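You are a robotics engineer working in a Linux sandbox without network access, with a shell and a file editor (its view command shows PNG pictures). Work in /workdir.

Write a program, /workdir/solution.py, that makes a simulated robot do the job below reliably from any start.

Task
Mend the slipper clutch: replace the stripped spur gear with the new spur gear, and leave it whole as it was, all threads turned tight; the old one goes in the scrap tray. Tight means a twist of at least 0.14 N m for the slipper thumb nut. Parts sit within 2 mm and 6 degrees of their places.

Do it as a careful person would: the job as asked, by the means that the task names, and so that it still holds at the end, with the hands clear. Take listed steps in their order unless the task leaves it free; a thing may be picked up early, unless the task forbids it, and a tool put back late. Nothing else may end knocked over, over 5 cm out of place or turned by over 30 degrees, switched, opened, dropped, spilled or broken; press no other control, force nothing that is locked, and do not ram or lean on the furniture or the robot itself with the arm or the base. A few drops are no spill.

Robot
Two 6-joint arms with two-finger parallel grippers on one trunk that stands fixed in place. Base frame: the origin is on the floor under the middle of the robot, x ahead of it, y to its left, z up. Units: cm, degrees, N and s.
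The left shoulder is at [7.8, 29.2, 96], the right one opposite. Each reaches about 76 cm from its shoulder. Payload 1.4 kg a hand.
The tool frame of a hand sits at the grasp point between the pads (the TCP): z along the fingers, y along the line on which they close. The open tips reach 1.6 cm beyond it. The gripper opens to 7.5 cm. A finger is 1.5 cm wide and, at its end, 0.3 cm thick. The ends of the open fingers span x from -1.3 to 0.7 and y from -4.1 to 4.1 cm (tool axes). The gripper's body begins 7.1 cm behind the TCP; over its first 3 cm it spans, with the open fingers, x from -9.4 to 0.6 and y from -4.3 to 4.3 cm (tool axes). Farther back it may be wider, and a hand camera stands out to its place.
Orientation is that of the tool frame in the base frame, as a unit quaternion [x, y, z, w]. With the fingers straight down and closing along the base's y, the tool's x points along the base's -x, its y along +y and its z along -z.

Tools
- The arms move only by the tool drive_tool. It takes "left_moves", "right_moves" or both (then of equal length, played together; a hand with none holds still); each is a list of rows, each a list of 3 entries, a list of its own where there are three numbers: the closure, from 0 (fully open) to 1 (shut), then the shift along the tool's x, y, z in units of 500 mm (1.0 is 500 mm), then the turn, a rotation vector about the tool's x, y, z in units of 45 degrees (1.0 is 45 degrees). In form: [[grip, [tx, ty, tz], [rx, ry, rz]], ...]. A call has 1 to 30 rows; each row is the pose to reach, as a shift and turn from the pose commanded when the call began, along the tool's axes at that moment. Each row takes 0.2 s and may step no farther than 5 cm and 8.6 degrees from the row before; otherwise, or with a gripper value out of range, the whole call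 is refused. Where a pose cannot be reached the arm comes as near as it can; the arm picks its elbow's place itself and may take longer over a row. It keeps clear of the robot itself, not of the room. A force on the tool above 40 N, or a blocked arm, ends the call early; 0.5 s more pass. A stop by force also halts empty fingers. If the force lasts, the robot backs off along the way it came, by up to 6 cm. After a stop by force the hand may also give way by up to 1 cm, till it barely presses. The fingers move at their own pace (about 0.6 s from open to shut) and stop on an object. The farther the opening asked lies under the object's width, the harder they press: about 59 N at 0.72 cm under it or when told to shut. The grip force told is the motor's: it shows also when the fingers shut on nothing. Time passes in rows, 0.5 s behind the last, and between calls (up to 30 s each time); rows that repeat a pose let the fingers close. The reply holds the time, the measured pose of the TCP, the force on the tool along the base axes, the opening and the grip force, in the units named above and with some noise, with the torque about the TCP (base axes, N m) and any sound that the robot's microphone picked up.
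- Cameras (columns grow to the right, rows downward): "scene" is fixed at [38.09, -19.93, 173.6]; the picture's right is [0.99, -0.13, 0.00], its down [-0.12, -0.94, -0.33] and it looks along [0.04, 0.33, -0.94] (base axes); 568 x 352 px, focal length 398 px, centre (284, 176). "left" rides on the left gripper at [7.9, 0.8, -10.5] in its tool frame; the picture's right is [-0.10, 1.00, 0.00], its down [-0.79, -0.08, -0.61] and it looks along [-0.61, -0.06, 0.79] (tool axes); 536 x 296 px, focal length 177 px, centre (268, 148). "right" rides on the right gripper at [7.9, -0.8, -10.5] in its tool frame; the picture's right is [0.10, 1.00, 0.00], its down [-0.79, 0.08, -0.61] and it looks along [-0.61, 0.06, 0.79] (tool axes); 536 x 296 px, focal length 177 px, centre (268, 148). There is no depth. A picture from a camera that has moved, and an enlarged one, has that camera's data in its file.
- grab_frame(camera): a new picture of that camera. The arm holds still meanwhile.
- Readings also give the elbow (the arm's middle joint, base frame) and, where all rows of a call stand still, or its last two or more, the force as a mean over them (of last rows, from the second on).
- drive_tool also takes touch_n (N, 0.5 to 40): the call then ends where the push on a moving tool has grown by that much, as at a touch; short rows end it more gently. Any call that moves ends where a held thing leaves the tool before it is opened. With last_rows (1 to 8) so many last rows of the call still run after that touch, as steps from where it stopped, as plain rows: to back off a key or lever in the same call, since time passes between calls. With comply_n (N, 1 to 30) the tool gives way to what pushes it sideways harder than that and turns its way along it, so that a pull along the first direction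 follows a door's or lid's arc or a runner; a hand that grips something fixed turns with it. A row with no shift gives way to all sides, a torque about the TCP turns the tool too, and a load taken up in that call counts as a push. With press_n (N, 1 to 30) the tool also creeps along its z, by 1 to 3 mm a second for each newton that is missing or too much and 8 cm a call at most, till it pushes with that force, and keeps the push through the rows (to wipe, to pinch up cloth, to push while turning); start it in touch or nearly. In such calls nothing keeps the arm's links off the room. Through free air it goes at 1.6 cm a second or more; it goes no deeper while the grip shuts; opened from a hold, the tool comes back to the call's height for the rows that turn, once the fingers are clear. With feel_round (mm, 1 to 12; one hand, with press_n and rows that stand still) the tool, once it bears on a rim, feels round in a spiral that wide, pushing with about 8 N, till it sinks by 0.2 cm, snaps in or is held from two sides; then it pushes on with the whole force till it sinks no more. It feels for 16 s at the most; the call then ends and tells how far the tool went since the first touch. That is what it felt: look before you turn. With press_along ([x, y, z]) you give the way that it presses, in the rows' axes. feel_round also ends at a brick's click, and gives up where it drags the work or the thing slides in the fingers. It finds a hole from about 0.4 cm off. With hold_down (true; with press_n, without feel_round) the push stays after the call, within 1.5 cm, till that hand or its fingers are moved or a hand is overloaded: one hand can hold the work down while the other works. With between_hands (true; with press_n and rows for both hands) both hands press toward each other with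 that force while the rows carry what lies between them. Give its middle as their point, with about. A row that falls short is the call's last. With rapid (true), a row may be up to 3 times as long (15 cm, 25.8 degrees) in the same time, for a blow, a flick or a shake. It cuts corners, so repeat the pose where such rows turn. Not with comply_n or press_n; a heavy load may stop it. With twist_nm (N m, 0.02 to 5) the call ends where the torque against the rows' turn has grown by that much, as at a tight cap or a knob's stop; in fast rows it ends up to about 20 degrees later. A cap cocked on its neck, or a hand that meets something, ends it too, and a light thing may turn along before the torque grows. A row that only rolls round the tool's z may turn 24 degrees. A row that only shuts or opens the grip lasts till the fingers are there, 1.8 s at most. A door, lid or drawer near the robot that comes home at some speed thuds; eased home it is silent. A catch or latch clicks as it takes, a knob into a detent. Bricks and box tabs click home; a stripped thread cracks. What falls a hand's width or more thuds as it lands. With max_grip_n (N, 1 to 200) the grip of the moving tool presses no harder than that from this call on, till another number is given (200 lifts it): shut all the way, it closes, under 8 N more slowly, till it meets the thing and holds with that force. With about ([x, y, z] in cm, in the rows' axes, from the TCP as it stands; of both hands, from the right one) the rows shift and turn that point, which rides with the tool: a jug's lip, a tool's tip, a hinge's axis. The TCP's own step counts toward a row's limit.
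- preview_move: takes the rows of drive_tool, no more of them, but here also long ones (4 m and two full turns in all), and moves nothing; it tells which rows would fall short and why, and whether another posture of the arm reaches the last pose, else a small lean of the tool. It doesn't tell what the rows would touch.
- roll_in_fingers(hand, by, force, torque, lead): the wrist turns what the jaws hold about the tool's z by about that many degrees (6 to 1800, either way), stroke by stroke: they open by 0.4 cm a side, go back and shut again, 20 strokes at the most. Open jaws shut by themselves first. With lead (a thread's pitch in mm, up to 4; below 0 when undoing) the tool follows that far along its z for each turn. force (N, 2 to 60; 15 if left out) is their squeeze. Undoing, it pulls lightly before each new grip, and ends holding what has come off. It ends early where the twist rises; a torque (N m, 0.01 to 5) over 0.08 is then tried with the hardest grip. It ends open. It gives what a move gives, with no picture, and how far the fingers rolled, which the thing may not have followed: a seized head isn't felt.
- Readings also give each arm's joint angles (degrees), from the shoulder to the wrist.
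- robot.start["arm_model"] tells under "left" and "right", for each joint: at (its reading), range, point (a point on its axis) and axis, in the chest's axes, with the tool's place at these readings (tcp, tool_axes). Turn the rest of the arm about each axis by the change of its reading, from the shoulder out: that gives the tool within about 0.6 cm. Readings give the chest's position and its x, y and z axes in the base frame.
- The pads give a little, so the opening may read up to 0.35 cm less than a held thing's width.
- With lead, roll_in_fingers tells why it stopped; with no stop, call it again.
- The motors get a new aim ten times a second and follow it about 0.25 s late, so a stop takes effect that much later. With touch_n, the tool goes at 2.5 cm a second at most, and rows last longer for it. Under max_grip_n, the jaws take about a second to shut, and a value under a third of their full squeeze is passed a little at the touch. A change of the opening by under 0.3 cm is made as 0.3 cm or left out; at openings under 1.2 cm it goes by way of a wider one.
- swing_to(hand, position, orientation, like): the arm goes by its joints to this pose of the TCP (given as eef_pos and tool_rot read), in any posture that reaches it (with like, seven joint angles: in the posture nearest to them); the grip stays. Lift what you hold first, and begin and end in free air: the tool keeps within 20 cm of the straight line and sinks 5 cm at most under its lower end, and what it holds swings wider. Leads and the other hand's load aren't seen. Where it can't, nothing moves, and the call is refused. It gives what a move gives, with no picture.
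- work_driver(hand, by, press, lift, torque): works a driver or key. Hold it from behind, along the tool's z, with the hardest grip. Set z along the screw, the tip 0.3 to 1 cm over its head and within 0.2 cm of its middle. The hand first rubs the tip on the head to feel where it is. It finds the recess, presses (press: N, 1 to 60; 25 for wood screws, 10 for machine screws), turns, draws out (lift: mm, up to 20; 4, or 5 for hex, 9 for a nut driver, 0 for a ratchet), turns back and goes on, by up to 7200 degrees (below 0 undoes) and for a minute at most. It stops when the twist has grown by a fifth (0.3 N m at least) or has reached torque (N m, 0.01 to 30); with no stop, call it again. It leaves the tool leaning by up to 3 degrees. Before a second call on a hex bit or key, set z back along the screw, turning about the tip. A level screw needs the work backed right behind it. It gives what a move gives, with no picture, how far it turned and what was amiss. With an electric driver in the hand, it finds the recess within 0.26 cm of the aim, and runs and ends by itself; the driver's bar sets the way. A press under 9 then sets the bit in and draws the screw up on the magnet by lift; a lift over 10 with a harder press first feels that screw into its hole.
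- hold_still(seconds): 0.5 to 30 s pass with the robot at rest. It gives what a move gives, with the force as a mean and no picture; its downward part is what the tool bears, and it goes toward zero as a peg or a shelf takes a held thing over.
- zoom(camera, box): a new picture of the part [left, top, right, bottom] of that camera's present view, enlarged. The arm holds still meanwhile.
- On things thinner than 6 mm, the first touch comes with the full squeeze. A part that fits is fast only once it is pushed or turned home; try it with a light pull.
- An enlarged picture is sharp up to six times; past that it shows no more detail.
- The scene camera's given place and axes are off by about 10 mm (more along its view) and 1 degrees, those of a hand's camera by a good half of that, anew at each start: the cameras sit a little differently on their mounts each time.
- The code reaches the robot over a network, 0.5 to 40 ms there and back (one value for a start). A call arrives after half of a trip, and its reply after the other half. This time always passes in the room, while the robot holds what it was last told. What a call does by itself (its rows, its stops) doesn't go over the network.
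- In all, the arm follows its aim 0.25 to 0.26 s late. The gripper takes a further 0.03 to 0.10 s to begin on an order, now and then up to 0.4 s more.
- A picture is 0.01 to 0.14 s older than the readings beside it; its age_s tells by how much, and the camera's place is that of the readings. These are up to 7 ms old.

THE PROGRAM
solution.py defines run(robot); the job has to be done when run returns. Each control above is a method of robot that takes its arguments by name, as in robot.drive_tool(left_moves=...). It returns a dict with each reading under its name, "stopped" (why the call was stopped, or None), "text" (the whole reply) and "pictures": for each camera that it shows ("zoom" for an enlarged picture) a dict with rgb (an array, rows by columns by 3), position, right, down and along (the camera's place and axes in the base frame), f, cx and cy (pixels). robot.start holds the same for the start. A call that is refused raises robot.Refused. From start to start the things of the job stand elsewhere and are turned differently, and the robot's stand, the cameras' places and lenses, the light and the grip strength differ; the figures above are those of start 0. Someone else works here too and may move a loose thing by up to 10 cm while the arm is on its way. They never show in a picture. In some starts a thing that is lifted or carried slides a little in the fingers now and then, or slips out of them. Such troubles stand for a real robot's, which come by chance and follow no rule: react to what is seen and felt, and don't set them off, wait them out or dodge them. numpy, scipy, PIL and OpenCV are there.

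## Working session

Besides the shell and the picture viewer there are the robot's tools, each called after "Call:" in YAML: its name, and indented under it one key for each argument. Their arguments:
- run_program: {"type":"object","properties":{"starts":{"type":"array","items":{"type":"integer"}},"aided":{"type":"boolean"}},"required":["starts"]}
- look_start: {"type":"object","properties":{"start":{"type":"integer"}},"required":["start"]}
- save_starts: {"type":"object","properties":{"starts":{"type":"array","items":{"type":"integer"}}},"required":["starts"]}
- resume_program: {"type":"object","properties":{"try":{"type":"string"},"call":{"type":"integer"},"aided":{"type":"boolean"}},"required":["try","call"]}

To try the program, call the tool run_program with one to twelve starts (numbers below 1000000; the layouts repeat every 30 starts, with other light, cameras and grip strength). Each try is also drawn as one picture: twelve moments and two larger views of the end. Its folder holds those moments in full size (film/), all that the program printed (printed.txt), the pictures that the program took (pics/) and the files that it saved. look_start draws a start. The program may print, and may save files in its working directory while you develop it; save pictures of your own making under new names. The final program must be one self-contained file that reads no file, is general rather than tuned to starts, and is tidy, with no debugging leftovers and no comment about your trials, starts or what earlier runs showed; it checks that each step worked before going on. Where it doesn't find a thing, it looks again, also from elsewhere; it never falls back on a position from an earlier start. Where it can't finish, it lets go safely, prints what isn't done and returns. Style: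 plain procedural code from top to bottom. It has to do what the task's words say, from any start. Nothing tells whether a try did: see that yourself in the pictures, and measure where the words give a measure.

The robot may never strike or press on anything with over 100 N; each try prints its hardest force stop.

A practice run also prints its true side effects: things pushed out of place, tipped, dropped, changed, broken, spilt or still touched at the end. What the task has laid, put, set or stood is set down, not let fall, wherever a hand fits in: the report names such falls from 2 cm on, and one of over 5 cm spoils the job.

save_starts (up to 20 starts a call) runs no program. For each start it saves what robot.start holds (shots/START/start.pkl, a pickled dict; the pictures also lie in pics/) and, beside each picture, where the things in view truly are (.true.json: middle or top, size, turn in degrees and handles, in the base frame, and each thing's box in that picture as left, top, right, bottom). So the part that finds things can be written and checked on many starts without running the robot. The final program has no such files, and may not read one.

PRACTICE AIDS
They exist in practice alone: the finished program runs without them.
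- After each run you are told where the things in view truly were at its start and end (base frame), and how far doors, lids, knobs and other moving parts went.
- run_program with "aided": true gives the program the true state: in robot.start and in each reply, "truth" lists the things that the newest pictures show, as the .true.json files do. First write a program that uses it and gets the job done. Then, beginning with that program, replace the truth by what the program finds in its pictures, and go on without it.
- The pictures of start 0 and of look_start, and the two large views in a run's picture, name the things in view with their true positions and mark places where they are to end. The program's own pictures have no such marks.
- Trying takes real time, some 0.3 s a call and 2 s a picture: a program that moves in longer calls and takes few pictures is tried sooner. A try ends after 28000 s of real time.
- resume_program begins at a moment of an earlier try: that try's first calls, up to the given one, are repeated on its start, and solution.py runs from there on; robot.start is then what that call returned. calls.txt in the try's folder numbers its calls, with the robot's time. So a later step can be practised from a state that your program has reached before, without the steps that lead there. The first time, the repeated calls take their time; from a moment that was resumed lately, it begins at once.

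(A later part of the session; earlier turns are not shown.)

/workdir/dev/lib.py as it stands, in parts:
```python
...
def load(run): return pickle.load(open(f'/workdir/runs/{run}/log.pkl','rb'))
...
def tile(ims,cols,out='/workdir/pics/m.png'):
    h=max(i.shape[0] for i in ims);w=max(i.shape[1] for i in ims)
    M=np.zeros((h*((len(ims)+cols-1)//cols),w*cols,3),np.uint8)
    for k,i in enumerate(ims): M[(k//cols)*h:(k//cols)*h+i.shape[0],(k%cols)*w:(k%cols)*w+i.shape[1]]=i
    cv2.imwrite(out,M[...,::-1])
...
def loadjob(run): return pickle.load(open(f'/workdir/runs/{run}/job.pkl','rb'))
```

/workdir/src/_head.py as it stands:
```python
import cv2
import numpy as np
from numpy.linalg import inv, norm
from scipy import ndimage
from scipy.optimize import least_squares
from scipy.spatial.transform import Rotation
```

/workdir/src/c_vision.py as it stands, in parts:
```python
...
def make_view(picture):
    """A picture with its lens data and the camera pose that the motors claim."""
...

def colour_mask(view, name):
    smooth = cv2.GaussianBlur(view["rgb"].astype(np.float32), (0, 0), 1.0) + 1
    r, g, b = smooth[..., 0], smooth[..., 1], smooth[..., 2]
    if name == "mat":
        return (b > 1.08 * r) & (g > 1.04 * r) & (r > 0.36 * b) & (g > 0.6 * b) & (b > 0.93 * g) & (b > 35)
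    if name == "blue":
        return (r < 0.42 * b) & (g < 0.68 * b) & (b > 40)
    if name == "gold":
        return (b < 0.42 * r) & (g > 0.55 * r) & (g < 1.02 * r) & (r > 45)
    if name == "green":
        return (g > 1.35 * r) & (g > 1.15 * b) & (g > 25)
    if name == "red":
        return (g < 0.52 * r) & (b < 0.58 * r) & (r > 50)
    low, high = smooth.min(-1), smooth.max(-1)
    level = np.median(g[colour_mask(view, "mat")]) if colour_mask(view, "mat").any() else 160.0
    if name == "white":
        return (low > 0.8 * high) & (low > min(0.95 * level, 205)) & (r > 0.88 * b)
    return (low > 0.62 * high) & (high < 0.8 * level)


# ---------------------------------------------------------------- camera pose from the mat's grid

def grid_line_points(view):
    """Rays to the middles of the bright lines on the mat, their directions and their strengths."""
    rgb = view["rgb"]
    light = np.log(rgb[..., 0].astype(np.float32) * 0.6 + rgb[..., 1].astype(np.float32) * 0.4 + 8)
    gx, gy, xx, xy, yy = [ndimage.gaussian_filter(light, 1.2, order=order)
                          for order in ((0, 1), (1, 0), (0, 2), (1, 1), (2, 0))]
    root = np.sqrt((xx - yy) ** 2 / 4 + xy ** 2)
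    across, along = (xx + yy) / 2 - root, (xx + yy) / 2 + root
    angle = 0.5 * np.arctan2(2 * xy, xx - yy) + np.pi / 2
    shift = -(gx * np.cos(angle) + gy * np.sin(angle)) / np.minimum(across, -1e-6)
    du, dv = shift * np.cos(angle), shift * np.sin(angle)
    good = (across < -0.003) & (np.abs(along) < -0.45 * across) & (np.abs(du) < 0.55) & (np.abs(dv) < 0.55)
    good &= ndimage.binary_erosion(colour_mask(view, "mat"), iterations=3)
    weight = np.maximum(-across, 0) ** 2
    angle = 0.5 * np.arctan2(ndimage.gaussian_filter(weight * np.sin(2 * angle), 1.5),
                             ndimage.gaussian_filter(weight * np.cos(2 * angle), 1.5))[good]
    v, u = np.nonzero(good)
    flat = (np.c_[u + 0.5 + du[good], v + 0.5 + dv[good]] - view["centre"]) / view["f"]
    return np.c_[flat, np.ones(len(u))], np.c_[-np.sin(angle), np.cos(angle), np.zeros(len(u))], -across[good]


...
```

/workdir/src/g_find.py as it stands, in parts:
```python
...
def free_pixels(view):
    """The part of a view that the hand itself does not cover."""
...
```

```bash
cd /workdir && cat src/e_parts.py src/f_room.py src/g_find.py
```

```text
# ---------------------------------------------------------------- the parts and their outlines
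# A part's frame has its origin in the middle of its foot. Solids are (radius, bottom, top).

SOLIDS = {"nut": [(1.02, 0, 1.1)], "spring": [(0.55, 0, 1.3)], "plate": [(1.69, 0, 0.33), (0.89, 0.33, 1.14)],
          "old gear": [(2.59, 0, 0.81)], "new gear": [(2.59, 0, 0.81)],
          "shaft": [(1.7, 6.4, 6.5), (0.295, 6.5, 10.64), (0.225, 10.64, 10.71)]}
BORES = {"nut": 0.32, "plate": 0.35, "old gear": 0.315, "new gear": 0.315}
SPINS = {"spring": np.arange(0, 360, 30), "old gear": np.arange(0, 6.6, 1.67), "new gear": np.arange(0, 6.6, 1.67)}
TEETH, TOOTH_TIP = 54, 2.8


def solid_outline(radius, bottom, top, eye, toothed=False):
    if toothed:
        tips, roots = ring_outline(TOOTH_TIP, top, TEETH), ring_outline(radius, top, TEETH)
        flanks = [[part @ yaw_matrix(side * 80 / TEETH) for part in
                   (ring_outline((radius + TOOTH_TIP) / 2, top, TEETH)[0],
                    unit(ring_outline(1, 0, TEETH)[0]) @ yaw_matrix(-20 * side))] for side in (-1, 1)]
        return joined([tips, [part @ yaw_matrix(180 / TEETH) for part in roots]] + flanks)
    count = int(24 + 30 * radius)
    edges = [ring_outline(radius, top, count), ring_outline(radius, bottom, count)]
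    for side in (-1, 1):
        edge = yaw_matrix(bearing(eye) + side * np.degrees(np.arccos(min(1, radius / norm(eye[:2])))))[:, 0] * radius
        edges.append(line_outline(edge + [0, 0, bottom], edge + [0, 0, top], int(10 * (top - bottom)) + 1))
    return joined(edges)


def coil_outline(eye):
    radius, wire = 0.455, 0.087
    turns = np.linspace(0, 4, 120)
    line = np.c_[radius * np.cos(2 * np.pi * turns), radius * np.sin(2 * np.pi * turns),
                 np.interp(turns, [0, 1, 3, 4], [0.08, 0.255, 1.045, 1.22])]
    tangents = unit(np.gradient(line, axis=0))
    across = wire * unit(np.cross(tangents, eye - line))
    points, twice = np.vstack([line + across, line - across]), np.vstack([tangents, tangents])
    rays, offsets = unit(eye - points)[:, None], line[None] - points[:, None]
    ahead = np.sum(offsets * rays, 2)
    free = ~np.any((ahead > 2 * wire) & (np.sum(offsets ** 2, 2) - ahead ** 2 < (0.9 * wire) ** 2), 1)
    return points[free], twice[free]


def part_outline(name, eye):
    if name == "spring":
        return coil_outline(eye)
    edges = [solid_outline(*solid, eye, "gear" in name) for solid in SOLIDS[name]]
    if name in BORES:
        edges.append(ring_outline(BORES[name], SOLIDS[name][-1][2], 36))
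    return joined(edges)


def hidden(view, points, things):
    """Which points lie behind the fingers or behind the solids of these (name, pose) things."""
    steps = np.r_[0.05:1:0.05, 1:8:0.12]
    ways = points[:, None] + steps[:, None] * unit(view["pose"][:3, 3] - points)[:, None]
    x, y, z = np.moveaxis(carry(inv(view["tool"]), ways), -1, 0)
    y = np.abs(y) - 0.5165 * view["opening"]
    inside = (z < 1.65) & (x < 0.67) & (x > 0.9 * z - 2.1) & (y > -0.12) & (y < 0.55 - 0.19 * z)
    for name, pose in things:
        local = carry(inv(pose), ways)
        for radius, bottom, top in SOLIDS[name]:
            inside |= ((np.hypot(local[..., 0], local[..., 1]) < radius - 0.02)
                       & (local[..., 2] > bottom + 0.005) & (local[..., 2] < top - 0.005))
    return inside.any(1)


def seen_outline(view, name, pose, others=()):
    """The edges of a part at this pose that the view can see, in the part's frame."""
    points, tangents = part_outline(name, carry(inv(pose), view["pose"][:3, 3]))
    things = list(others) + ([] if name == "spring" else [(name, pose)])
    free = ~hidden(view, carry(pose, points), things) & in_picture(view, project(view, carry(pose, points)), -20)
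    return points[free], tangents[free]


def drawn(view, outline, pose):
    return outline_pixels(view, (carry(pose, outline[0]), outline[1] @ pose[:3, :3].T))


def refine_part(view, name, pose, doubt, others=(), prior=None, reaches=(5, 3, 2, 2)):
    """Fit a part's pose to the edges near it. Returns it, and the share of its outline that was found."""
    outline = seen_outline(view, name, pose, others)
    if len(outline[0]) < 25:
        return pose, 0.0
    centre = np.zeros(6) if prior is None else gap(prior, pose) * [1, 1, 1, 1, 1, 0]
    step, share = fit_outline([view], lambda _, numbers: drawn(view, outline, nudged(pose, numbers)),
                              np.zeros(6), doubt, reaches, centre)
    return nudged(pose, step), share


def search_part(view, name, poses, reach, others=(), level=True):
    """Shift each of these poses across the view to where it fits best; the best come first."""
    found = []
    for pose in poses:
        outline = seen_outline(view, name, pose, others)
        if len(outline[0]) < 25:
            continue
        shift, score = best_shift(edge_map(view, *drawn(view, outline, pose), reach))
        top = carry(pose, [0, 0, SOLIDS[name][-1][2]])
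        if level:
            moved = on_level(view, project(view, top) + shift, top[2]) - top
        else:
            moved = view["pose"][:3, :2] @ shift * carry(inv(view["pose"]), top)[2] / view["f"]
        found.append((score, frame(moved) @ pose))
    return [pose for _, pose in sorted(found, key=lambda each: -each[0])]


def spun(name, pose):
    return [pose @ frame(rotation=yaw_matrix(spin)) for spin in SPINS.get(name, [0])]


def fit_resting(view, name, place, reach=40, others=()):
    """The pose of an upright part that stands at about this place."""
    doubt = [1, 1, 0.003, 0.0005, 0.0005, 0.3 if name in SPINS else 1e-4]
    fits = [refine_part(view, name, pose, doubt, others)
            for pose in search_part(view, name, spun(name, frame(place)), reach, others)[:2]]
    return max(fits, key=lambda fit: fit[1], default=(frame(place), 0.0))

# ---------------------------------------------------------------- room to move
# An obstacle is an upright block: x, y, yaw, half length, half width, corner radius, top.

TABLE, TRAY_FLOOR, TRAY_RIM, TRAY_HALF = -1.6, 0.4, 2.4, 5.5
MAT_HALF = np.array([22.0, 13.0])
SHAFT, SHAFT_TIP = np.array([0.0, 1.0, 0.0]), 10.71
STUDS = [(-17, -7), (-17, 7), (-15, 0), (-2, -9), (4, -9)]
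FIXTURES = ([(-5.5, 1, 0, 5.6, 3.9, 1.5, 4.2), (1.8, 1, 0, 4.2, 2.7, 1.5, 5.4), (3.5, 1, 0, 0.9, 0.9, 0.9, 7.5)]
            + [(x, y, 0, 0.3, 0.3, 0.3, 0.6) for x, y in STUDS])
CLUTCH = [(0, 1, 0, 2.8, 2.8, 2.8, 7.7), (0, 1, 0, 1.2, 1.2, 1.2, 11.0)]


def block_points(xs, ys, zs):
    return np.stack(np.meshgrid(xs, ys, zs), -1).reshape(-1, 3)


def finger_points(side, opening):
    points = []
    for back in (0, 0.3, 0.7, 1.2, 1.8, 2.6, 3.5, 4.7, 6, 7.3, 8.7):
        thick = np.interp(back, [0, 1.8, 3.5, 8.7], [0.25, 0.55, 1.3, 1.8])
        points.append(block_points(np.linspace(0.6, -0.55 - 0.95 * back, 4 + int(back / 2)),
                                   side * (opening / 2 + np.array([0, thick])), [1.6 - back]))
    return np.vstack(points)


def hand_points(arm, opening):
    """Points of the fingers, and of the gripper's body and camera, in the tool frame."""
    fingers = np.vstack([finger_points(side, width) for side in (-1, 1) for width in np.atleast_1d(opening)])
    body = block_points(np.linspace(-9.4, 0.6, 6), np.linspace(-4.8, 4.8, 6), [-7.1, -10, -13])
    camera = carry(arm["eye"], block_points([-2.2, 0, 2.2], [-2.2, 0, 2.2], [-2.6, 0.3]))
    return fingers, np.vstack([body, camera, (camera + [0, 0, -12]) / 2])


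def part_points(name):
    return np.vstack([ring_outline(radius, height, 16)[0] for radius, *heights in SOLIDS[name] for height in heights])


def block_distance(points, block, hollow=False):
    x, y, yaw, length, width, radius, top = block
    local = np.abs((points - [x, y, 0]) @ yaw_matrix(yaw))[..., :2] - [length - radius, width - radius]
    side = norm(np.maximum(local, 0), axis=-1) + np.minimum(local.max(-1), 0) - radius
    side = np.abs(side + 0.2) - 0.2 if hollow else side
    above = points[..., 2] - top
    return np.where((side > 0) & (above > 0), np.hypot(side, above), np.maximum(side, above))


def tray_block(top):
    return (*job["tray"][:2, 3], bearing(job["tray"][:, 0]), TRAY_HALF, TRAY_HALF, 0.8, top)


def floor_distance(points):
    """Height of points over the table, the mat or the tray's floor."""
    gaps = [points[..., 2] - TABLE, block_distance(points, (0, 0, 0, *MAT_HALF, 0.2, 0))]
    if "tray" in job:
        gaps.append(block_distance(points, tray_block(job["tray"][2, 3] + TRAY_FLOOR)))
    return np.min(gaps, 0)


def obstacle_distance(points, ignored=()):
    """Distance of points from all that stands on the table; the leaflet leans back behind the mat."""
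    blocks = FIXTURES + ([] if "clutch" in ignored else CLUTCH)
    for name, pose in job["lying"].items():
        if name not in ignored:
            body = carry(pose, part_points(name))
            radius = norm(body[:, :2] - body[:, :2].mean(0), axis=1).max()
            blocks = blocks + [(*body[:, :2].mean(0), 0, radius, radius, radius, body[:, 2].max())]
    gaps = [block_distance(points, block) for block in blocks]
    gaps.append(np.maximum(MAT_HALF[1] + 2 + 0.3 * points[..., 2] - points[..., 1], points[..., 2] - 25))
    if "tray" in job:
        gaps.append(block_distance(points, tray_block(job["tray"][2, 3] + TRAY_RIM), hollow=True))
    return np.min(gaps, 0)


def clearance(arm, poses, opening, ignored=(), held=None):
    """Room that the hand, and a (name, pose in the hand) that it holds, have at these poses."""
    fingers, body = hand_points(arm, opening)
    if held:
        fingers = np.vstack([fingers, carry(held[1], part_points(held[0]))])
    fingers, body = [np.array([carry(pose, points) for pose in poses]) for points in (fingers, body)]
    sunk = floor_distance(fingers).min()
    return min(obstacle_distance(fingers, ignored).min(), obstacle_distance(body, ignored).min() - 0.5,
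               floor_distance(body).min() - 0.5, sunk if sunk < -0.25 else np.inf)


def outward(arm, point):
    """Heading from the arm's base to a point."""
    return bearing(point - carry(inv(job["mat"]), arm["points"][0]))


def reaches(arm, pose, room=2.0):
    """Whether the joints reach this pose with some degrees to spare."""
    goal = job["mat"] @ pose
    swing = bearing(goal[:3, 3] - arm["points"][0])
    seed = np.radians([-swing, 25, 75, 60, 90, wrap(bearing(goal[:, 1]) - 90 - swing, 360)])
    if abs(seed[5]) > np.radians(135):
        return False
    angles, reached = solve_angles(arm, goal, seed)
    return reached and joint_room(arm, angles) > room and angles[2] > np.radians(14)


def body_allows(arm, poses):
    """Ask the robot whether its own body is in the way of these poses."""
    origin = inv(forward(arm, arm["aim"])[0])
    steps = [origin @ forward(arm, angles)[0] for angles in joint_path(arm, poses)[1:]]
    reply = call("preview_move", **{arm["side"] + "_moves": [tool_row(arm, step) for step in steps]})
    say("preview", reply["text"][:300])  #D
    return "short" not in reply["text"]


def raised(pose, height):
    return frame([0, 0, height]) @ pose


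def travel(arm, goal, ignored=()):
    """Go to a pose by the lowest way that is clear, rising and sinking at its ends."""
    start, ways = true_pose(arm), []
    for height in (0, 4, 7, 10, 13, 15, 18, 22):
        for inward in (0, 3, 7):
            stops = [start]
            for pose in (start, goal):
                lift = max(0, height - pose[2, 3])
                back = yaw_matrix(outward(arm, pose[:3, 3]))[:, 0] * -inward * min(1, lift / 8)
                stops.append(frame(back) @ raised(pose, lift))
            stops.append(goal)
            ways.append([pose for a, b in zip(stops, stops[1:]) if norm(gap(b, a)) > 0.01 for pose in between(a, b, 2.2)]
                        or [goal])
    ends = [clearance(arm, [pose], finger_gap(arm), ignored, arm["holds"]) for pose in (start, goal)]
    best = (-np.inf, None)
    for way in ways:
        room = clearance(arm, way, finger_gap(arm), ignored, arm["holds"])
        if room > best[0] + 0.05 and joint_path(arm, way):
            best = (room, way)
            if room > min(1.0, min(ends) - 0.05):
                break
    if best[0] < min(0, min(ends) - 0.3):
        raise RuntimeError("no clear way for the %s arm" % arm["side"])
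    return follow(arm, best[1])

# ---------------------------------------------------------------- finding the things

MAT_HEIGHT = 76.6
LOOKOUTS = [((34, 15, 102), -25, 10), ((30, 2, 102), -50, 12), ((36, 24, 105), -5, 25), ((26, 14, 102), -40, 5),
            ((22, -4, 102), -65, 15)]


def wide_view(arm):
    tool = true_pose(arm)
    view = make_view(call("grab_frame", camera=arm["side"])["pictures"][arm["side"]])
    view.update(pose=tool @ arm["eye"], tool=tool, opening=finger_gap(arm))
    job.setdefault("views", {})[len(LOG) - 1] = {k: view[k] for k in ("pose", "tool", "opening")}  #D
    return view


def free_pixels(view):
    """The part of a view that the hand itself does not cover."""
    cover = np.zeros(view["rgb"].shape[:2], np.uint8)
    body = block_points([-9.4, 0.6], [-6, 6], [-7.1, -9])
    for points in (finger_points(-1, view["opening"]), finger_points(1, view["opening"]), body):
        pixels = np.clip(project(view, carry(view["tool"], points)), -5000, 5000)
        cv2.fillConvexPoly(cover, cv2.convexHull(pixels.astype(np.int32)), 1)
    return cv2.dilate(cover, np.ones((7, 7), np.uint8)) == 0


def evidence(view, mask, points):
    """1 where a point shows the mask's colour, -1 where it does not, 0 where it is not seen."""
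    signs = np.pad(np.where(mask, 1.0, -1.0) * free_pixels(view), 1)
    pixels = np.clip(project(view, points) + 1, 0, np.array(signs.shape[::-1]) - 1).astype(int)
    return signs[pixels[..., 1], pixels[..., 0]]


def best_match(view, cues, places, yaws):
    """The level pose at which (points, mask, weight) cues fit a view best, and how well."""
    scores = np.array([sum(weight * evidence(view, mask, places[:, None] + points @ yaw_matrix(yaw).T).mean(1)
                           for points, mask, weight in cues) for yaw in yaws])
    yaw, place = np.unravel_index(np.argmax(scores), scores.shape)
    return frame(places[place], yaw_matrix(yaws[yaw])), scores.max() / sum(abs(cue[2]) for cue in cues)


def border_points(half, height, count):
    corners = np.c_[np.array([[1, 1], [-1, 1], [-1, -1], [1, -1], [1, 1]]) * half, [height] * 5]
    return np.vstack([np.linspace(a, b, count + 2)[1:-1] for a, b in zip(corners, corners[1:])])


def find_mat(arm):
    """Set the mat frame from the grid's lines, the mat's border and the transmission on it."""
    job["mat"] = frame([0, 0, MAT_HEIGHT])
    view = enlarged(arm, np.array([268, 74]), 2)
    claimed = true_pose(arm) @ arm["eye"]
    rays, directions, _ = grid_line_points(view)
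    steep = (unit(rays) @ claimed[:3, :3].T)[:, 2] < -0.5
    if steep.sum() < 300:
        return False
    lines = line_bearings(rays[steep], directions[steep], claimed[:3, :3])
    grid = frame(claimed[:3, 3] * [1, 1, 0], turn([0, 0, np.angle(np.exp(4j * lines).sum()) / 4]))
    camera = grid_pose(view, inv(grid) @ claimed, 3.0)
    if camera is None:
        return False
    view = wide_view(arm)
    view.update(pose=camera, tool=camera @ inv(arm["eye"]))
    mat = colour_mask(view, "mat")
    cues = [(border_points(MAT_HALF - 0.6, 0, 16), mat, 2), (border_points(MAT_HALF + 0.7, 0, 16), mat, -2),
            (border_points([10, 7.5], 0, 6), mat, 1), (block_points([-8, -6, -4], [-0.5, 1, 2.5], [3.2]), mat, -1),
            (ring_outline(2.2, 7.3, 12)[0] + SHAFT, mat, -1),
            (ring_outline(0.7, 10.5, 12)[0] + SHAFT, colour_mask(view, "blue"), 0.5),
            (ring_outline(1.3, 7.6, 12)[0] + SHAFT, colour_mask(view, "gold"), 0.5)]
    span = np.arange(-45, 46.0)
    board, score = best_match(view, cues, block_points(span, span, [0]), [0, 90, 180, 270])
    say("mat", (job["mat"] @ grid @ board)[:3, 3], bearing((grid @ board)[:, 0]), score)  #D
    if score < 0.4:
        return False
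    job["mat"] = job["mat"] @ grid @ board
    learn_offsets(arm, inv(board) @ view["tool"])
    return True


def find_tray(view):
    """Update the tray's pose from a view; tells whether it was seen."""
    red = colour_mask(view, "red")
    places = block_points(np.arange(-30, 34, 0.4), np.arange(-22, 18, 0.4), [0])
    places = places[(evidence(view, red, places + [0, 0, 1.4]) >= 0)
                    & (evidence(view, red, places[:, None] + border_points([3, 3], 1.4, 2)).mean(1) > 0.3)]
    if not len(places):
        return False
    cues = [(border_points([TRAY_HALF - 0.3] * 2, TRAY_RIM, 7), red, 1), (border_points([TRAY_HALF - 0.2] * 2, 0.4, 7), red, 1),
            (border_points([TRAY_HALF + 0.6] * 2, TRAY_RIM, 7), red, -1), (border_points([TRAY_HALF + 0.6] * 2, 0, 7), red, -1)]
    pose, score = best_match(view, cues, places, np.arange(-45, 45, 5))
    say("tray", pose[:2, 3], bearing(pose[:, 0]), score)  #D
    if score > 0.4:
        job["tray"] = pose
    return score > 0.4
```

```bash
cd /workdir && cat dev/harness.py dev/lib.py dev/xsetup.py dev/x3.py dev/x4.py dev/x5.py; ls runs/017_start8 runs/017_start8/pics; cat runs/017_start8/notes.txt runs/017_start18/notes.txt
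```

```text
# ---- dev harness
import pickle
np.set_printoptions(precision=3,suppress=True,linewidth=220)
LOG=[]
NOTES=open('notes.txt','w')
def say(*a): print(f"[{len(LOG)-1}] t={job['readings'].get('t')}",*a,file=NOTES,flush=True)
class Rec:
    def __init__(s,robot):
        s.r=robot; s.start=robot.start; s.Refused=robot.Refused; LOG.append(('start',{},robot.start))
    def __getattr__(s,n):
        def f(**k):
            r=getattr(s.r,n)(**k)
            LOG.append((n,k,r))
            return r
        return f
_run=run
def run(robot):
    import traceback
    try: _run(Rec(robot))
    except Exception:
        traceback.print_exc(file=NOTES); NOTES.flush(); print('EXC',traceback.format_exc()[-300:])
    pickle.dump(LOG,open('log.pkl','wb'))
    pickle.dump({k:v for k,v in job.items() if k!='robot'},open('job.pkl','wb'))
import glob,pickle,sys,os
_src=''.join(open(f).read() for f in ['/workdir/src/_head.py']+sorted(glob.glob('/workdir/src/[a-z]_*.py')))
exec(compile(_src,'allsrc','exec'))
np.set_printoptions(precision=3,suppress=True,linewidth=220)
def load(run): return pickle.load(open(f'/workdir/runs/{run}/log.pkl','rb'))
def overlay(view,pix,col=(255,0,255),sc=1,im=None):
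    if im is None: im=cv2.resize(view['rgb'],None,fx=sc,fy=sc,interpolation=cv2.INTER_CUBIC)
    for u,v in pix: cv2.circle(im,(int(u*sc*16-8),int(v*sc*16-8)),12,col,-1,cv2.LINE_AA,4)
    return im
def tile(ims,cols,out='/workdir/pics/m.png'):
    h=max(i.shape[0] for i in ims);w=max(i.shape[1] for i in ims)
    M=np.zeros((h*((len(ims)+cols-1)//cols),w*cols,3),np.uint8)
    for k,i in enumerate(ims): M[(k//cols)*h:(k//cols)*h+i.shape[0],(k%cols)*w:(k%cols)*w+i.shape[1]]=i
    cv2.imwrite(out,M[...,::-1])
def say(*a): print(*a)
def loadjob(run): return pickle.load(open(f'/workdir/runs/{run}/job.pkl','rb'))
def setup(robot):
    job.update(robot=robot,readings=dict(robot.start))
    T={t['name']:t for t in robot.start['truth'] if 'centre' in t}
    c=T['repair board']['centre']
    job['mat']=frame([c[0],c[1],76.6],yaw_matrix(-45))
    L=job['left']=make_arm('left');R=job['right']=make_arm('right')
    M=inv(job['mat'])
    move(R,M@hand_pose([25,-30,101],0,0))
    base=carry(M,[6,30,0]);az=bearing(np.array([0,1,0])-base)
    d=np.array([np.cos(np.radians(az)),np.sin(np.radians(az)),0])
    move(L,hand_pose([-13,-3,19],az,5))
    locate(L,2.5);calibrate_eye(L)
    L["offsets"]*=0;L["spread"]=np.diag(np.r_[DOUBTS, PLAY] ** 2)
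    locate(L,2.5)
    return L,R,az,d,T
def err(arm,g): return gap(true_pose(arm),g)*[1,1,1,57,57,57]
def tip_pose(p,h,t,depth=1.1):
    g=hand_pose(p,h,t);return g@frame([0,0,-depth])
def rep(r,h='left'):
    say('   ',r['stopped'],'F',r[h+'_wrist_force'],'T',r[h+'_torque'],'w',r[h+'_gripper_width'],r[h+'_gripper_force'],[k for k in r if not k.startswith(('left_','right_','chest','truth','pictures','text','stopped','t','right joints','left joints'))])
def tr(*names):
    return [(t['name'][-8:],np.round(carry(inv(job['mat']),t['centre']),2).tolist(),t['yaw'],t['tilt']) for t in job['readings']['truth'] if 'centre' in t and any(n in t['name'] for n in names)]
def tz(name):
    return [carry(inv(job['mat']),t['centre']) for t in job['readings']['truth'] if 'centre' in t and name in t['name']][0]
def arc(p,h0,h1,t,rise=0):
    n=int(np.ceil(abs(h1-h0)/7));sh=np.cumsum([.3,.6]+[1]*n+[.6,.3]);sh=sh/sh[-1]
    return [tip_pose(p+[0,0,rise*s],h0+(h1-h0)*s,t) for s in sh]
def servo(arm,g,n=2):
    for k in range(n):
        q=joint_path(arm,[g])[-1]
        settle(arm,g);arm['droop']+=0.6*(q-read_angles(arm));locate(arm);say('err',err(arm,g),np.degrees(arm['droop']))
def tip(p,h,t): return hand_pose(np.array(p,float)+[0,0,0.6*np.sin(np.radians(t))],h,t)@frame([0,0,-1.6])
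def arc(p,h0,h1,t,rise=0):
    n=int(np.ceil(abs(h1-h0)/7.5));sh=np.cumsum([.5]+[1]*n+[.5]);sh=sh/sh[-1]
    return [tip(p+[0,0,rise*s],h0+(h1-h0)*s,t) for s in sh]
def up(arm,z,step=1.5):
    g=true_pose(arm);g[2,3]+=z;return move(arm,g,step)
def fine(arm,g):
    for k in range(3):
        e=gap(g,true_pose(arm))
        if norm(e[:3])<0.1: break
        q=joint_path(arm,[g])[-1]
        send(arm,[arm['aim']+q-read_angles(arm)])
    say('fine',k,err(arm,g))
def restore(robot,run):
    import pickle
    job.update(pickle.load(open(f'/workdir/runs/{run}/job.pkl','rb')));job['robot']=robot
    for s in ('left','right'):
        if 'lens' not in job[s]: job[s]['lens']=make_view(pickle.load(open('/workdir/shots/3/start.pkl','rb'))['pictures'][s])
    for k in ('moves','looks','settles','views'): job.pop(k,None)
    return job['left'],job['right']
def point_slopes(arm,point):
    pose,sl=forward(arm,read_angles(arm))
    return job['mat'][:3,:3].T@(sl[:3]+np.cross(sl[3:].T,pose[:3,:3]@point).T)
def relax(arm): send(arm,[read_angles(arm)+arm['droop']])
def nudge_wrist(arm,d):
    """d: wanted change of joints (6), only 3 and 5 used"""
    goal=read_angles(arm)+d;base=arm['aim'].copy()
    lead=arm.setdefault('lead',FRICTION.copy())
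    for k in range(4):
        miss=goal-read_angles(arm)
        todo=(np.abs(miss)>np.radians([9,9,9,.05,9,.15]))
        if not todo.any(): break
        rows=[]
        for back in (-1.0,-1.0,-.6,-.3,0):
            a=base.copy();a[todo]=(goal+np.radians(back)+np.where(back==-1,-FRICTION,lead))[todo];rows.append(a)
        send(arm,rows)
        now=read_angles(arm);lead[todo]+=0.6*(goal-now)[todo]
        base[todo]=now[todo]
        say('   nudge',np.degrees(now-goal),np.degrees(lead[[3,5]]))
    send(arm,[base])
def run(robot):
    L,R,az,d,T=setup(robot)
    S=np.array([0,1,0.]);t=15;Z=np.array([0,0,1.])
    for h in (60,0,-60):
        g=tip(S+12.5*Z,az+h,t);move(L,g);locate(L);close_view(L,S+9*Z,5)
    set_fingers(L,3.0)
    g=tip(S+9.7*Z,az-60,t);move(L,g,1);fine(L,g);locate(L)
    n=19
    for k in range(n):
        p=S+Z*(9.7+min(0.6,k/30))
        set_fingers(L,0,max_grip_n=20)
        follow(L,arc(p,az-60,az+60,t,0.03 if k<17 else -0.03));say('turned',tr('nut'))
        if k==n-1: break
        set_fingers(L,3.0)
        follow(L,arc(p,az+60,az-60,t))
    def put(name,spot,low,w,h=az):
        locate(L);close_view(L,carry(true_pose(L),[0,0,1.3]),6)
        g=true_pose(L);g[2,3]=14.5;rep(move(L,g,0.8));locate(L);close_view(L,carry(true_pose(L),[0,0,1.3]),6);say('lifted',tr(name,'trans'))
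        move(L,tip(np.r_[spot[:2],13],h,t));move(L,tip(spot+Z*(low+1),h,t));locate(L);close_view(L,carry(true_pose(L),[0,0,1.3]),6)
        rep(move(L,tip(spot+Z*(low-0.15),h,t),0.3));say('down',tr(name));set_fingers(L,w);say('open',tr(name))
        move(L,tip(spot+Z*3.5,h,t),1);locate(L);close_view(L,spot+Z*.6,6);say('left',tr(name))
        move(L,tip(np.r_[spot[:2],13],h,t))
    def take(name,p,w,h=az):
        move(L,tip(np.r_[p[:2],13],h,t));set_fingers(L,w);locate(L);close_view(L,p+Z*.6,5)
        if p[2]<3: move(L,tip(p+Z*2.5,h,t));locate(L);close_view(L,p+Z*.6,5)
        g=tip(p,h,t);move(L,g,1);fine(L,g);locate(L);close_view(L,p+Z*.6,6)
        rep(set_fingers(L,0,max_grip_n=20));say('took',tr(name))
    put('nut',np.array([-12.5,-5,0]),0.15,3.2)
    take('spring',S+8.65*Z,2.4);put('spring',np.array([-13,4.5,0]),0.15,2.4)
    take('outer',S+7.8*Z,3.0);put('outer',np.array([-7,9,0]),0.5,3.0)
    take('stripped',S+6.5*Z,6.6,0);put('stripped',np.array([15.5,3,0.4]),0.1,6.4,0)
    for h in (-30,30):
        move(L,tip(S+13*Z,az+h,t));locate(L);close_view(L,S+8.5*Z,5);close_view(L,S+10.7*Z,6)
    p=tz('new');p[2]=0.1
    take('new',p,6.6,-20)
    up(L,12);move(L,tip(S+11.5*Z,0,t));locate(L);close_view(L,S+11.5*Z,4)
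def run(robot):
    L,R=restore(robot,'014_start3');Z=np.array([0,0,1.]);t=15
    H=frame([0.319,0.011,1.673],true_pose(L)[:3,:3].T)
    def hand():
        v=close_view(L,carry(true_pose(L)@H,[0,0,.6]),4);P=v['tool']@H
        fits=[refine_part(v,'new gear',q,[.2,.2,.2,.05,.05,.3],prior=P) for q in search_part(v,'new gear',spun('new gear',P),25,level=False)[:2]]
        Q,sh=max(fits,key=lambda f:f[1]);H[:]=inv(v['tool'])@Q;say('hand',H[:3,3],sh,'tilt',np.degrees(Q[:2,2]))
    up(L,2.5);p=forward(L,read_angles(L))[0];q=read_angles(L)
    r=call('swing_to',hand='left',position=p[:3,3].tolist(),orientation=Rotation.from_matrix(p[:3,:3]).as_quat().tolist());L['aim']=q;rep(r);say('swing',np.degrees(read_angles(L)-q))
    locate(L);hand()
    def at(p): 
        g=hand_pose([0,0,0],0,t);g[:3,3]=p-g[:3,:3]@H[:3,3];return g
    for mode,off in (('J2',(0,0)),('J2',(0.06,0)),('J2',(0,0.1)),('J2',(-0.15,0)),('dither',(0.15,0)),('dither',(0,0.15)),('feel',(0,0.2))):
        move(L,at(np.array([0,1,13.5])));locate(L)
        P,sh=fit_resting(close_view(L,[0,1,8],4),'shaft',[0,1,0],30,[('new gear',true_pose(L)@H)]);say('shaft',P[:3,3],sh)
        S=P[:3,3]+10.7*Z;goal=S+[off[0],off[1],0]
        move(L,at(S+0.45*Z),1);relax(L)
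        for k in range(4):
            locate(L)
            miss=goal-carry(true_pose(L),H[:3,3]);A=point_slopes(L,H[:3,3]);x=np.linalg.solve(A[:,[1,3,5]],miss);side=A[:,[3,5]]@x[1:]
            say(mode,off,'miss',miss,'side',side,np.degrees(x))
            if norm(side)<0.03: break
            nudge_wrist(L,np.array([0,0,0,x[1],0,x[2]]))
        q=read_angles(L);per=1/A[2,1]
        if mode=='J2':
            rows=[]
            for s in np.linspace(0,1,6)[1:]:
                a=L['aim'].copy();a[1]=q[1]+s*(x[0]-0.5*per)+np.radians(.8);rows.append(a)
            r=send(L,rows)
        if mode=='dither':
            g=at(goal-0.4*Z);r=settle(L,g)
        if mode=='feel':
            move(L,at(goal-0.05*Z),.2)
            r=call('drive_tool',left_moves=[[1,[0,0,0],[0,0,0]]]*3,press_n=6,feel_round=4,press_along=(-true_pose(L)[2,:3]).tolist());say(r['text'][:900])
            L['aim']=read_angles(L)
        rep(r);say('dq',np.degrees(read_angles(L)-q));locate(L);say('==> at',carry(true_pose(L),H[:3,3])-S,tr('new','trans'));hand()
        up(L,2,0.8)
def run(robot):
    job.update(robot=robot,readings=dict(robot.start),lying={},mat=frame([0,0,MAT_HEIGHT]))
    L=job['left']=make_arm('left');R=job['right']=make_arm('right')
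    move(R,inv(job['mat'])@hand_pose([25,-30,101],0,0))
    for place,h,t in LOOKOUTS[:2]:
        move(L,inv(job['mat'])@hand_pose(place,h,t))
        calibrate_eye(L)
        if find_mat(L): break
    v=wide_view(L);find_tray(v)
    az=outward(L,SHAFT)
    travel(L,tip(SHAFT+[0,0,13],az,15));locate(L,1.5)
    say(fit_resting(close_view(L,SHAFT+[0,0,9.5],4),'nut',SHAFT+[0,0,9.75]))
    v=wide_view(L);find_tray(v)
    body_allows(L,[tip([-8,8,0],az,15)]);body_allows(L,[tip([-15,-5,0],az,15)])
runs/017_start8:
calls.txt
film
film.png
job.pkl
log.pkl
notes.txt
pics
printed.txt
solution.py

runs/017_start8/pics:
000_left.json
000_left.png
000_right.json
000_right.png
000_scene.json
000_scene.png
005_zoom.json
005_zoom.png
007_zoom.json
007_zoom.png
008_zoom.json
008_zoom.png
009_left.json
009_left.png
013_zoom.json
013_zoom.png
015_zoom.json
015_zoom.png
016_zoom.json
016_zoom.png
017_left.json
017_left.png
018_left.json
018_left.png
021_zoom.json
021_zoom.png
022_zoom.json
022_zoom.png
023_left.json
023_left.png
[6] t=7.5 eye left [ 1.041  0.026 -0.375  0.001  0.001  0.002] 0.9857142857142858
[8] t=7.5 mat [55.637  9.596 76.6  ] 133.70138055292784 0.3359375
[13] t=13.5 eye left [ 0.072  0.064  0.107  0.002 -0.007  0.004] 0.9071428571428571
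[15] t=13.5 mat [56.029  6.605 76.6  ] 134.6786608556434 0.31901041666666663
[18] t=18.0 locate left None
[19] t=18.0 (array([[ 1.   , -0.   , -0.   , -1.239],
       [ 0.   ,  1.   , -0.   ,  0.088],
       [ 0.   ,  0.   ,  1.   ,  9.75 ],
       [ 0.   ,  0.   ,  0.   ,  1.   ]]), 0.13286713286713286)
[21] t=18.0 preview left hand would fall short: row 1 (row 1: the arm would meet the robot's body; short by 16.1 cm and 1.0 degrees; no clear posture reaches the last pose from here)
[22] t=18.0 preview left hand would fall short: row 1 (row 1: the arm would meet the robot's body; short by 20.4 cm and 1.0 degrees; no clear posture reaches the last pose from here)
[6] t=6.8 eye left [ 0.08  -0.229 -0.137  0.004 -0.006 -0.006] 0.9785714285714285
[8] t=6.8 mat [45.586 -2.509 76.6  ] 132.61502716277096 0.38064236111111116
[13] t=12.4 eye left [ 0.007  0.066  0.033  0.004 -0.001  0.002] 0.9428571428571428
[15] t=12.4 mat [46.138 -3.515 76.6  ] 132.85009854220408 0.3567708333333333
[18] t=16.8 locate left None
[19] t=16.8 (array([[ 1.   ,  0.   , -0.   , -0.196],
       [-0.   ,  1.   ,  0.   , -0.157],
       [ 0.   , -0.   ,  1.   ,  9.75 ],
       [ 0.   ,  0.   ,  0.   ,  1.   ]]), 0.1258741258741259)
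[21] t=16.8 preview left hand would fall short: row 1 (row 1: the arm would meet the robot's body; short by 16.3 cm and 1.0 degrees; no clear posture reaches the last pose from here)
[22] t=16.8 preview left hand would fall short: row 1 (row 1: the arm would meet the robot's body; short by 20.4 cm and 1.0 degrees; no clear posture reaches the last pose from here)
```

```bash
cd /workdir && cat > /tmp/v.py <<'E'
exec(open('/workdir/dev/lib.py').read())
ims=[]
for s in (8,18,13,23,35,40):
    L=load(f'017_start{s}')
    i=[k for k,l in enumerate(L) if l[0]=='grab_frame'][0]
    v=make_view(L[i][2]['pictures']['left'])
    m=np.zeros_like(v['rgb'])
    for n,c in (('mat',(90,90,90)),('blue',(0,0,255)),('gold',(255,255,0)),('red',(255,0,0)),('white',(255,255,255)),('green',(0,255,0))):
        m[colour_mask(v,n)]=c
    ims+=[v['rgb'],m]
tile(ims,4)
E
python3 /tmp/v.py
```

```text
(no output)
```

View /workdir/pics/m.png

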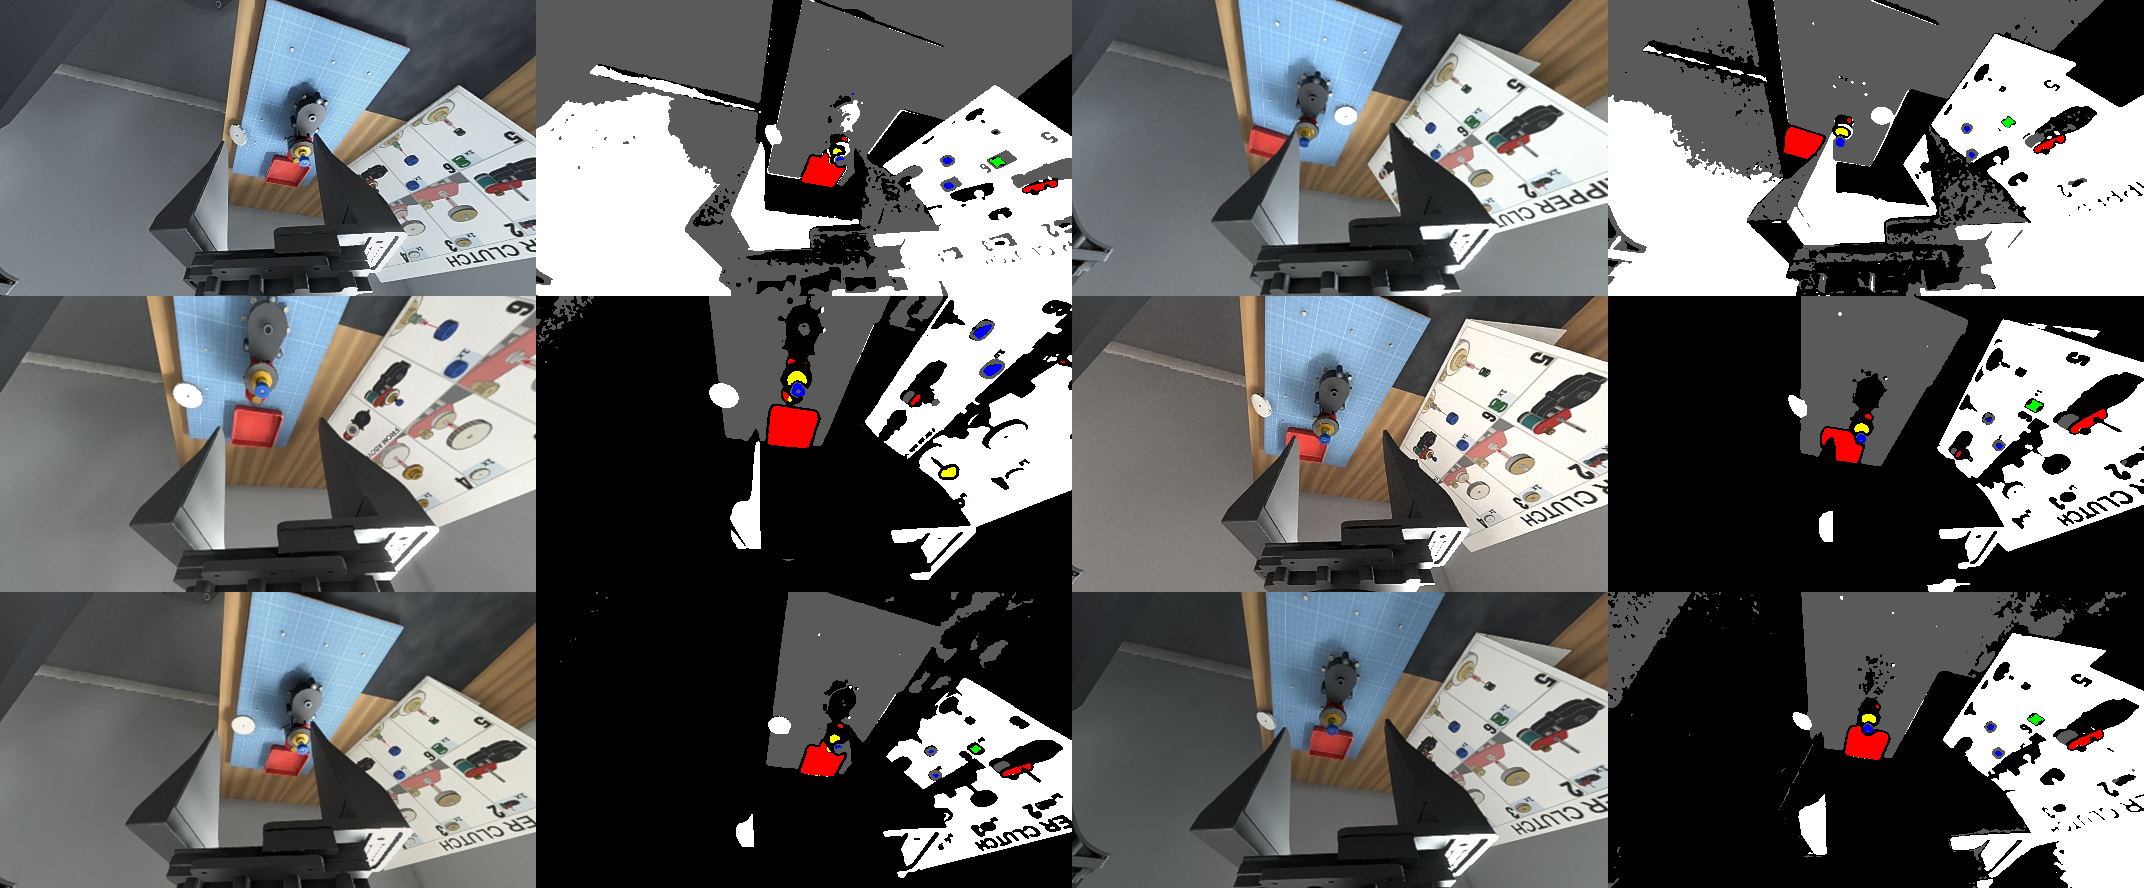

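```bash
cd /workdir && cat > /tmp/v.py <<'E'
exec(open('/workdir/dev/lib.py').read())
for s in (8,18,13,23,35,40):
    L=load(f'017_start{s}')
    for i in [k for k,l in enumerate(L) if l[0]=='grab_frame'][:3]:
        v=make_view(L[i][2]['pictures']['left'])
        sm=cv2.GaussianBlur(v['rgb'].astype(np.float32),(0,0),1)+1
        r,g,b=sm.transpose(2,0,1)
        m=(b>1.22*r)&(g>1.1*r)&(r>0.36*b)&(b>90)
        w=(sm.min(-1)>170)&(sm.max(-1)<250)&(b<1.2*r)
        c=np.median(sm[m],0);cw=np.median(sm[w],0)
        print(s,i,m.sum(),c,c/c[1],w.sum(),cw/cw[1],c/c[1]/(cw/cw[1]))
for s in range(0,30):
    st=pickle.load(open(f'shots/{s}/start.pkl','rb'))
    o=[]
    for cam in ('left','right','scene'):
        sm=cv2.GaussianBlur(st['pictures'][cam]['rgb'].astype(np.float32),(0,0),1)+1
        r,g,b=sm.transpose(2,0,1)
        m=(b>1.22*r)&(g>1.1*r)&(r>0.36*b)&(b>90)
        c=np.median(sm[m],0) if m.any() else np.ones(3)
        o.append(f"{m.sum():6d} {c[1]:4.0f} {c[0]/c[1]:.2f} {c[2]/c[1]:.2f}")
    print(s,' | '.join(o))
E
python3 /tmp/v.py
```

```text
8 8 16290 [149.082 194.075 229.755] [0.768 1.    1.184] 19481 [0.961 1.    1.015] [0.799 1.    1.166]
8 15 14240 [138.189 181.391 220.104] [0.762 1.    1.213] 7563 [0.962 1.    1.017] [0.792 1.    1.194]
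8 16 14263 [141.722 185.991 225.52 ] [0.762 1.    1.213] 7161 [0.965 1.    1.014] [0.79  1.    1.196]
18 8 16777 [147.689 195.248 238.895] [0.756 1.    1.224] 14204 [0.974 1.    0.99 ] [0.777 1.    1.235]
18 15 14780 [139.236 184.794 228.313] [0.753 1.    1.235] 13525 [0.974 1.    0.978] [0.773 1.    1.264]
18 16 14825 [140.346 186.269 229.882] [0.753 1.    1.234] 13414 [0.975 1.    0.978] [0.773 1.    1.262]
13 8 14676 [139.913 179.504 214.041] [0.779 1.    1.192] 28228 [1.004 1.    0.97 ] [0.776 1.    1.23 ]
13 9 14644 [137.916 176.867 210.971] [0.78  1.    1.193] 27881 [1.005 1.    0.97 ] [0.776 1.    1.23 ]
13 13 19980 [132.003 169.964 202.982] [0.777 1.    1.194] 24528 [1.009 1.    0.965] [0.769 1.    1.238]
23 8 17807 [141.337 176.918 209.548] [0.799 1.    1.184] 13734 [1.025 1.    0.962] [0.779 1.    1.231]
23 9 17758 [132.078 165.801 196.478] [0.797 1.    1.185] 25553 [1.03  1.    0.964] [0.774 1.    1.23 ]
23 13 20321 [135.292 168.433 199.276] [0.803 1.    1.183] 18013 [1.044 1.    0.956] [0.77  1.    1.238]
35 8 16285 [147.57  187.321 216.771] [0.788 1.    1.157] 18476 [1.006 1.    0.949] [0.783 1.    1.219]
35 9 16254 [144.413 183.612 214.739] [0.787 1.    1.17 ] 17919 [1.004 1.    0.947] [0.784 1.    1.235]
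35 13 19593 [132.555 170.016 201.031] [0.78  1.    1.182] 28331 [1.008 1.    0.942] [0.774 1.    1.255]
40 8 17863 [102.078 134.962 163.336] [0.756 1.    1.21 ] 20328 [0.997 1.    0.974] [0.758 1.    1.243]
40 9 17897 [104.212 137.731 166.67 ] [0.757 1.    1.21 ] 20618 [0.998 1.    0.974] [0.758 1.    1.242]
40 13 22253 [111.313 147.311 179.112] [0.756 1.    1.216] 29399 [1.005 1.    0.973] [0.752 1.    1.25 ]
0  14540  180 0.77 1.17 |  13864  194 0.72 1.20 |  10364  178 0.75 1.19
1  12897  217 0.75 1.17 |  10143  200 0.79 1.16 |   7671  175 0.78 1.17
2  11293  202 0.82 1.15 |   7500  221 0.80 1.14 |  19418  160 0.80 1.19
3  16862  188 0.82 1.15 |  14767  162 0.78 1.17 |   4800  148 0.77 1.20
4  14493  201 0.76 1.18 |  10040  179 0.77 1.16 |  14006  184 0.77 1.17
5   9145  199 0.77 1.18 |   7500  232 0.79 1.09 |  13632  160 0.75 1.25
6  15396  221 0.77 1.08 |  13329  185 0.78 1.12 |   8828  163 0.77 1.21
7  10964  186 0.77 1.15 |   7172  231 0.78 1.09 |  10316  204 0.76 1.17
8   9543  217 0.78 1.15 |   3265  215 0.79 1.13 |  15714  176 0.73 1.27
9  18295  151 0.78 1.19 |  16430  160 0.77 1.22 |   6806  134 0.76 1.20
10  16449  191 0.74 1.23 |  11422  191 0.77 1.14 |  10986  206 0.75 1.20
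11  16924  190 0.76 1.18 |  13049  211 0.75 1.20 |  13704  210 0.76 1.20
12  23314  159 0.73 1.27 |  13086  170 0.74 1.23 |  13350  149 0.74 1.23
13  20525  214 0.78 1.18 |  15665  213 0.78 1.18 |   1976  172 0.79 1.20
14  35693  114 0.83 1.21 |  17242  162 0.75 1.25 |  29693  122 0.83 1.26
15  15081  179 0.76 1.14 |  12391  202 0.78 1.15 |  16638  188 0.78 1.14
16  16745  179 0.76 1.16 |  15305  156 0.75 1.19 |  14950  190 0.78 1.16
17  10679  173 0.82 1.18 |  10667  205 0.79 1.20 |   1852  158 0.78 1.21
18  12656  208 0.76 1.21 |  14682  167 0.79 1.21 |  10568  181 0.76 1.22
19  19415  212 0.77 1.18 |   8432  195 0.81 1.15 |  13255  153 0.82 1.16
20  12368  177 0.79 1.14 |   9589  168 0.76 1.18 |   6918  168 0.79 1.14
21  10258  191 0.76 1.22 |   8225  210 0.80 1.16 |  12901  170 0.73 1.21
22  17026  225 0.77 1.13 |   1514  227 0.78 1.12 |  11496  217 0.81 1.13
23  14096  215 0.81 1.16 |  13641  154 0.79 1.18 |   3346  198 0.81 1.14
24  14397  168 0.76 1.19 |   9696  191 0.75 1.19 |  17422  146 0.74 1.20
25   9943  219 0.76 1.16 |   8565  214 0.78 1.17 |  11454  165 0.79 1.17
26  14613  172 0.76 1.19 |  14324  183 0.77 1.17 |   8206  164 0.73 1.22
27  11785  220 0.78 1.16 |   8681  245 0.79 1.04 |  13618  197 0.77 1.15
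28  12535  223 0.80 1.14 |   8129  208 0.80 1.18 |   5627  195 0.79 1.18
29  14576  183 0.78 1.21 |  10118  216 0.78 1.17 |   9902   74 0.74 1.28
```

```bash
cd /workdir && python3 - <<'E'
import re
s=open('src/c_vision.py').read()
a=s.index('def colour_mask');b=s.index('# ---------------------------------------------------------------- camera pose')
new='''def colour_mask(view, name):
    """The pixels of one colour. "bluish" is the mat with its bright lines, "mat" its ground alone."""
    smooth = cv2.GaussianBlur(view["rgb"].astype(np.float32), (0, 0), 1.0) + 1
    r, g, b = smooth[..., 0], smooth[..., 1], smooth[..., 2]
    bluish = (b > 1.08 * r) & (g > 1.04 * r) & (r > 0.36 * b) & (g > 0.6 * b) & (b > 0.93 * g) & (b > 35)
    mat = bluish & (b > 1.22 * r) & (g > 1.14 * r) & (b > 60)
    level = np.percentile(g[mat], 70) if mat.sum() > 500 else 180.0
    low, high = smooth.min(-1), smooth.max(-1)
    return {"bluish": bluish, "mat": mat & (g > 0.5 * level),
            "nut": (r < 0.42 * b) & (g < 0.68 * b) & (b > 40),
            "plate": (b < 0.42 * r) & (g > 0.55 * r) & (g < 1.02 * r) & (r > 45),
            "spring": (g > 1.35 * r) & (g > 1.15 * b) & (g > 25),
            "tray": (g < 0.52 * r) & (b < 0.58 * r) & (r > 50),
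            "new gear": (low > 0.8 * high) & (low > min(0.95 * level, 205)) & (r > 0.88 * b),
            "old gear": (low > 0.62 * high) & (high < 0.8 * level) & ~mat}[name]


'''
s=s[:a]+new+s[b:]
s=s.replace('colour_mask(view, "mat"), iterations=3','colour_mask(view, "bluish"), iterations=3')
open('src/c_vision.py','w').write(s)
s=open('src/g_find.py').read()
s=s.replace('"blue")','"nut")').replace('"gold")','"plate")').replace('"red")','"tray")')
open('src/g_find.py','w').write(s)
E
cat > /tmp/v.py <<'E'
exec(open('/workdir/dev/lib.py').read())
ims=[]
for s in (8,18,13,23,35,40):
    L=load(f'017_start{s}');J=loadjob(f'017_start{s}')
    i=[k for k,l in enumerate(L) if l[0]=='grab_frame'][0]
    v=make_view(L[i][2]['pictures']['left'])
    v.update(J['views'][i])
    m=np.zeros_like(v['rgb'])
    for n,c in (('mat',(90,90,90)),('nut',(0,0,255)),('plate',(255,255,0)),('tray',(255,0,0)),('new gear',(255,255,255)),('spring',(0,255,0))):
        m[colour_mask(v,n)]=c
    m[~free_pixels(v)]//=2
    m[~free_pixels(v),1]+=60
    ims+=[m]
tile(ims,3)
E
python3 /tmp/v.py
```

```text
(no output)
```

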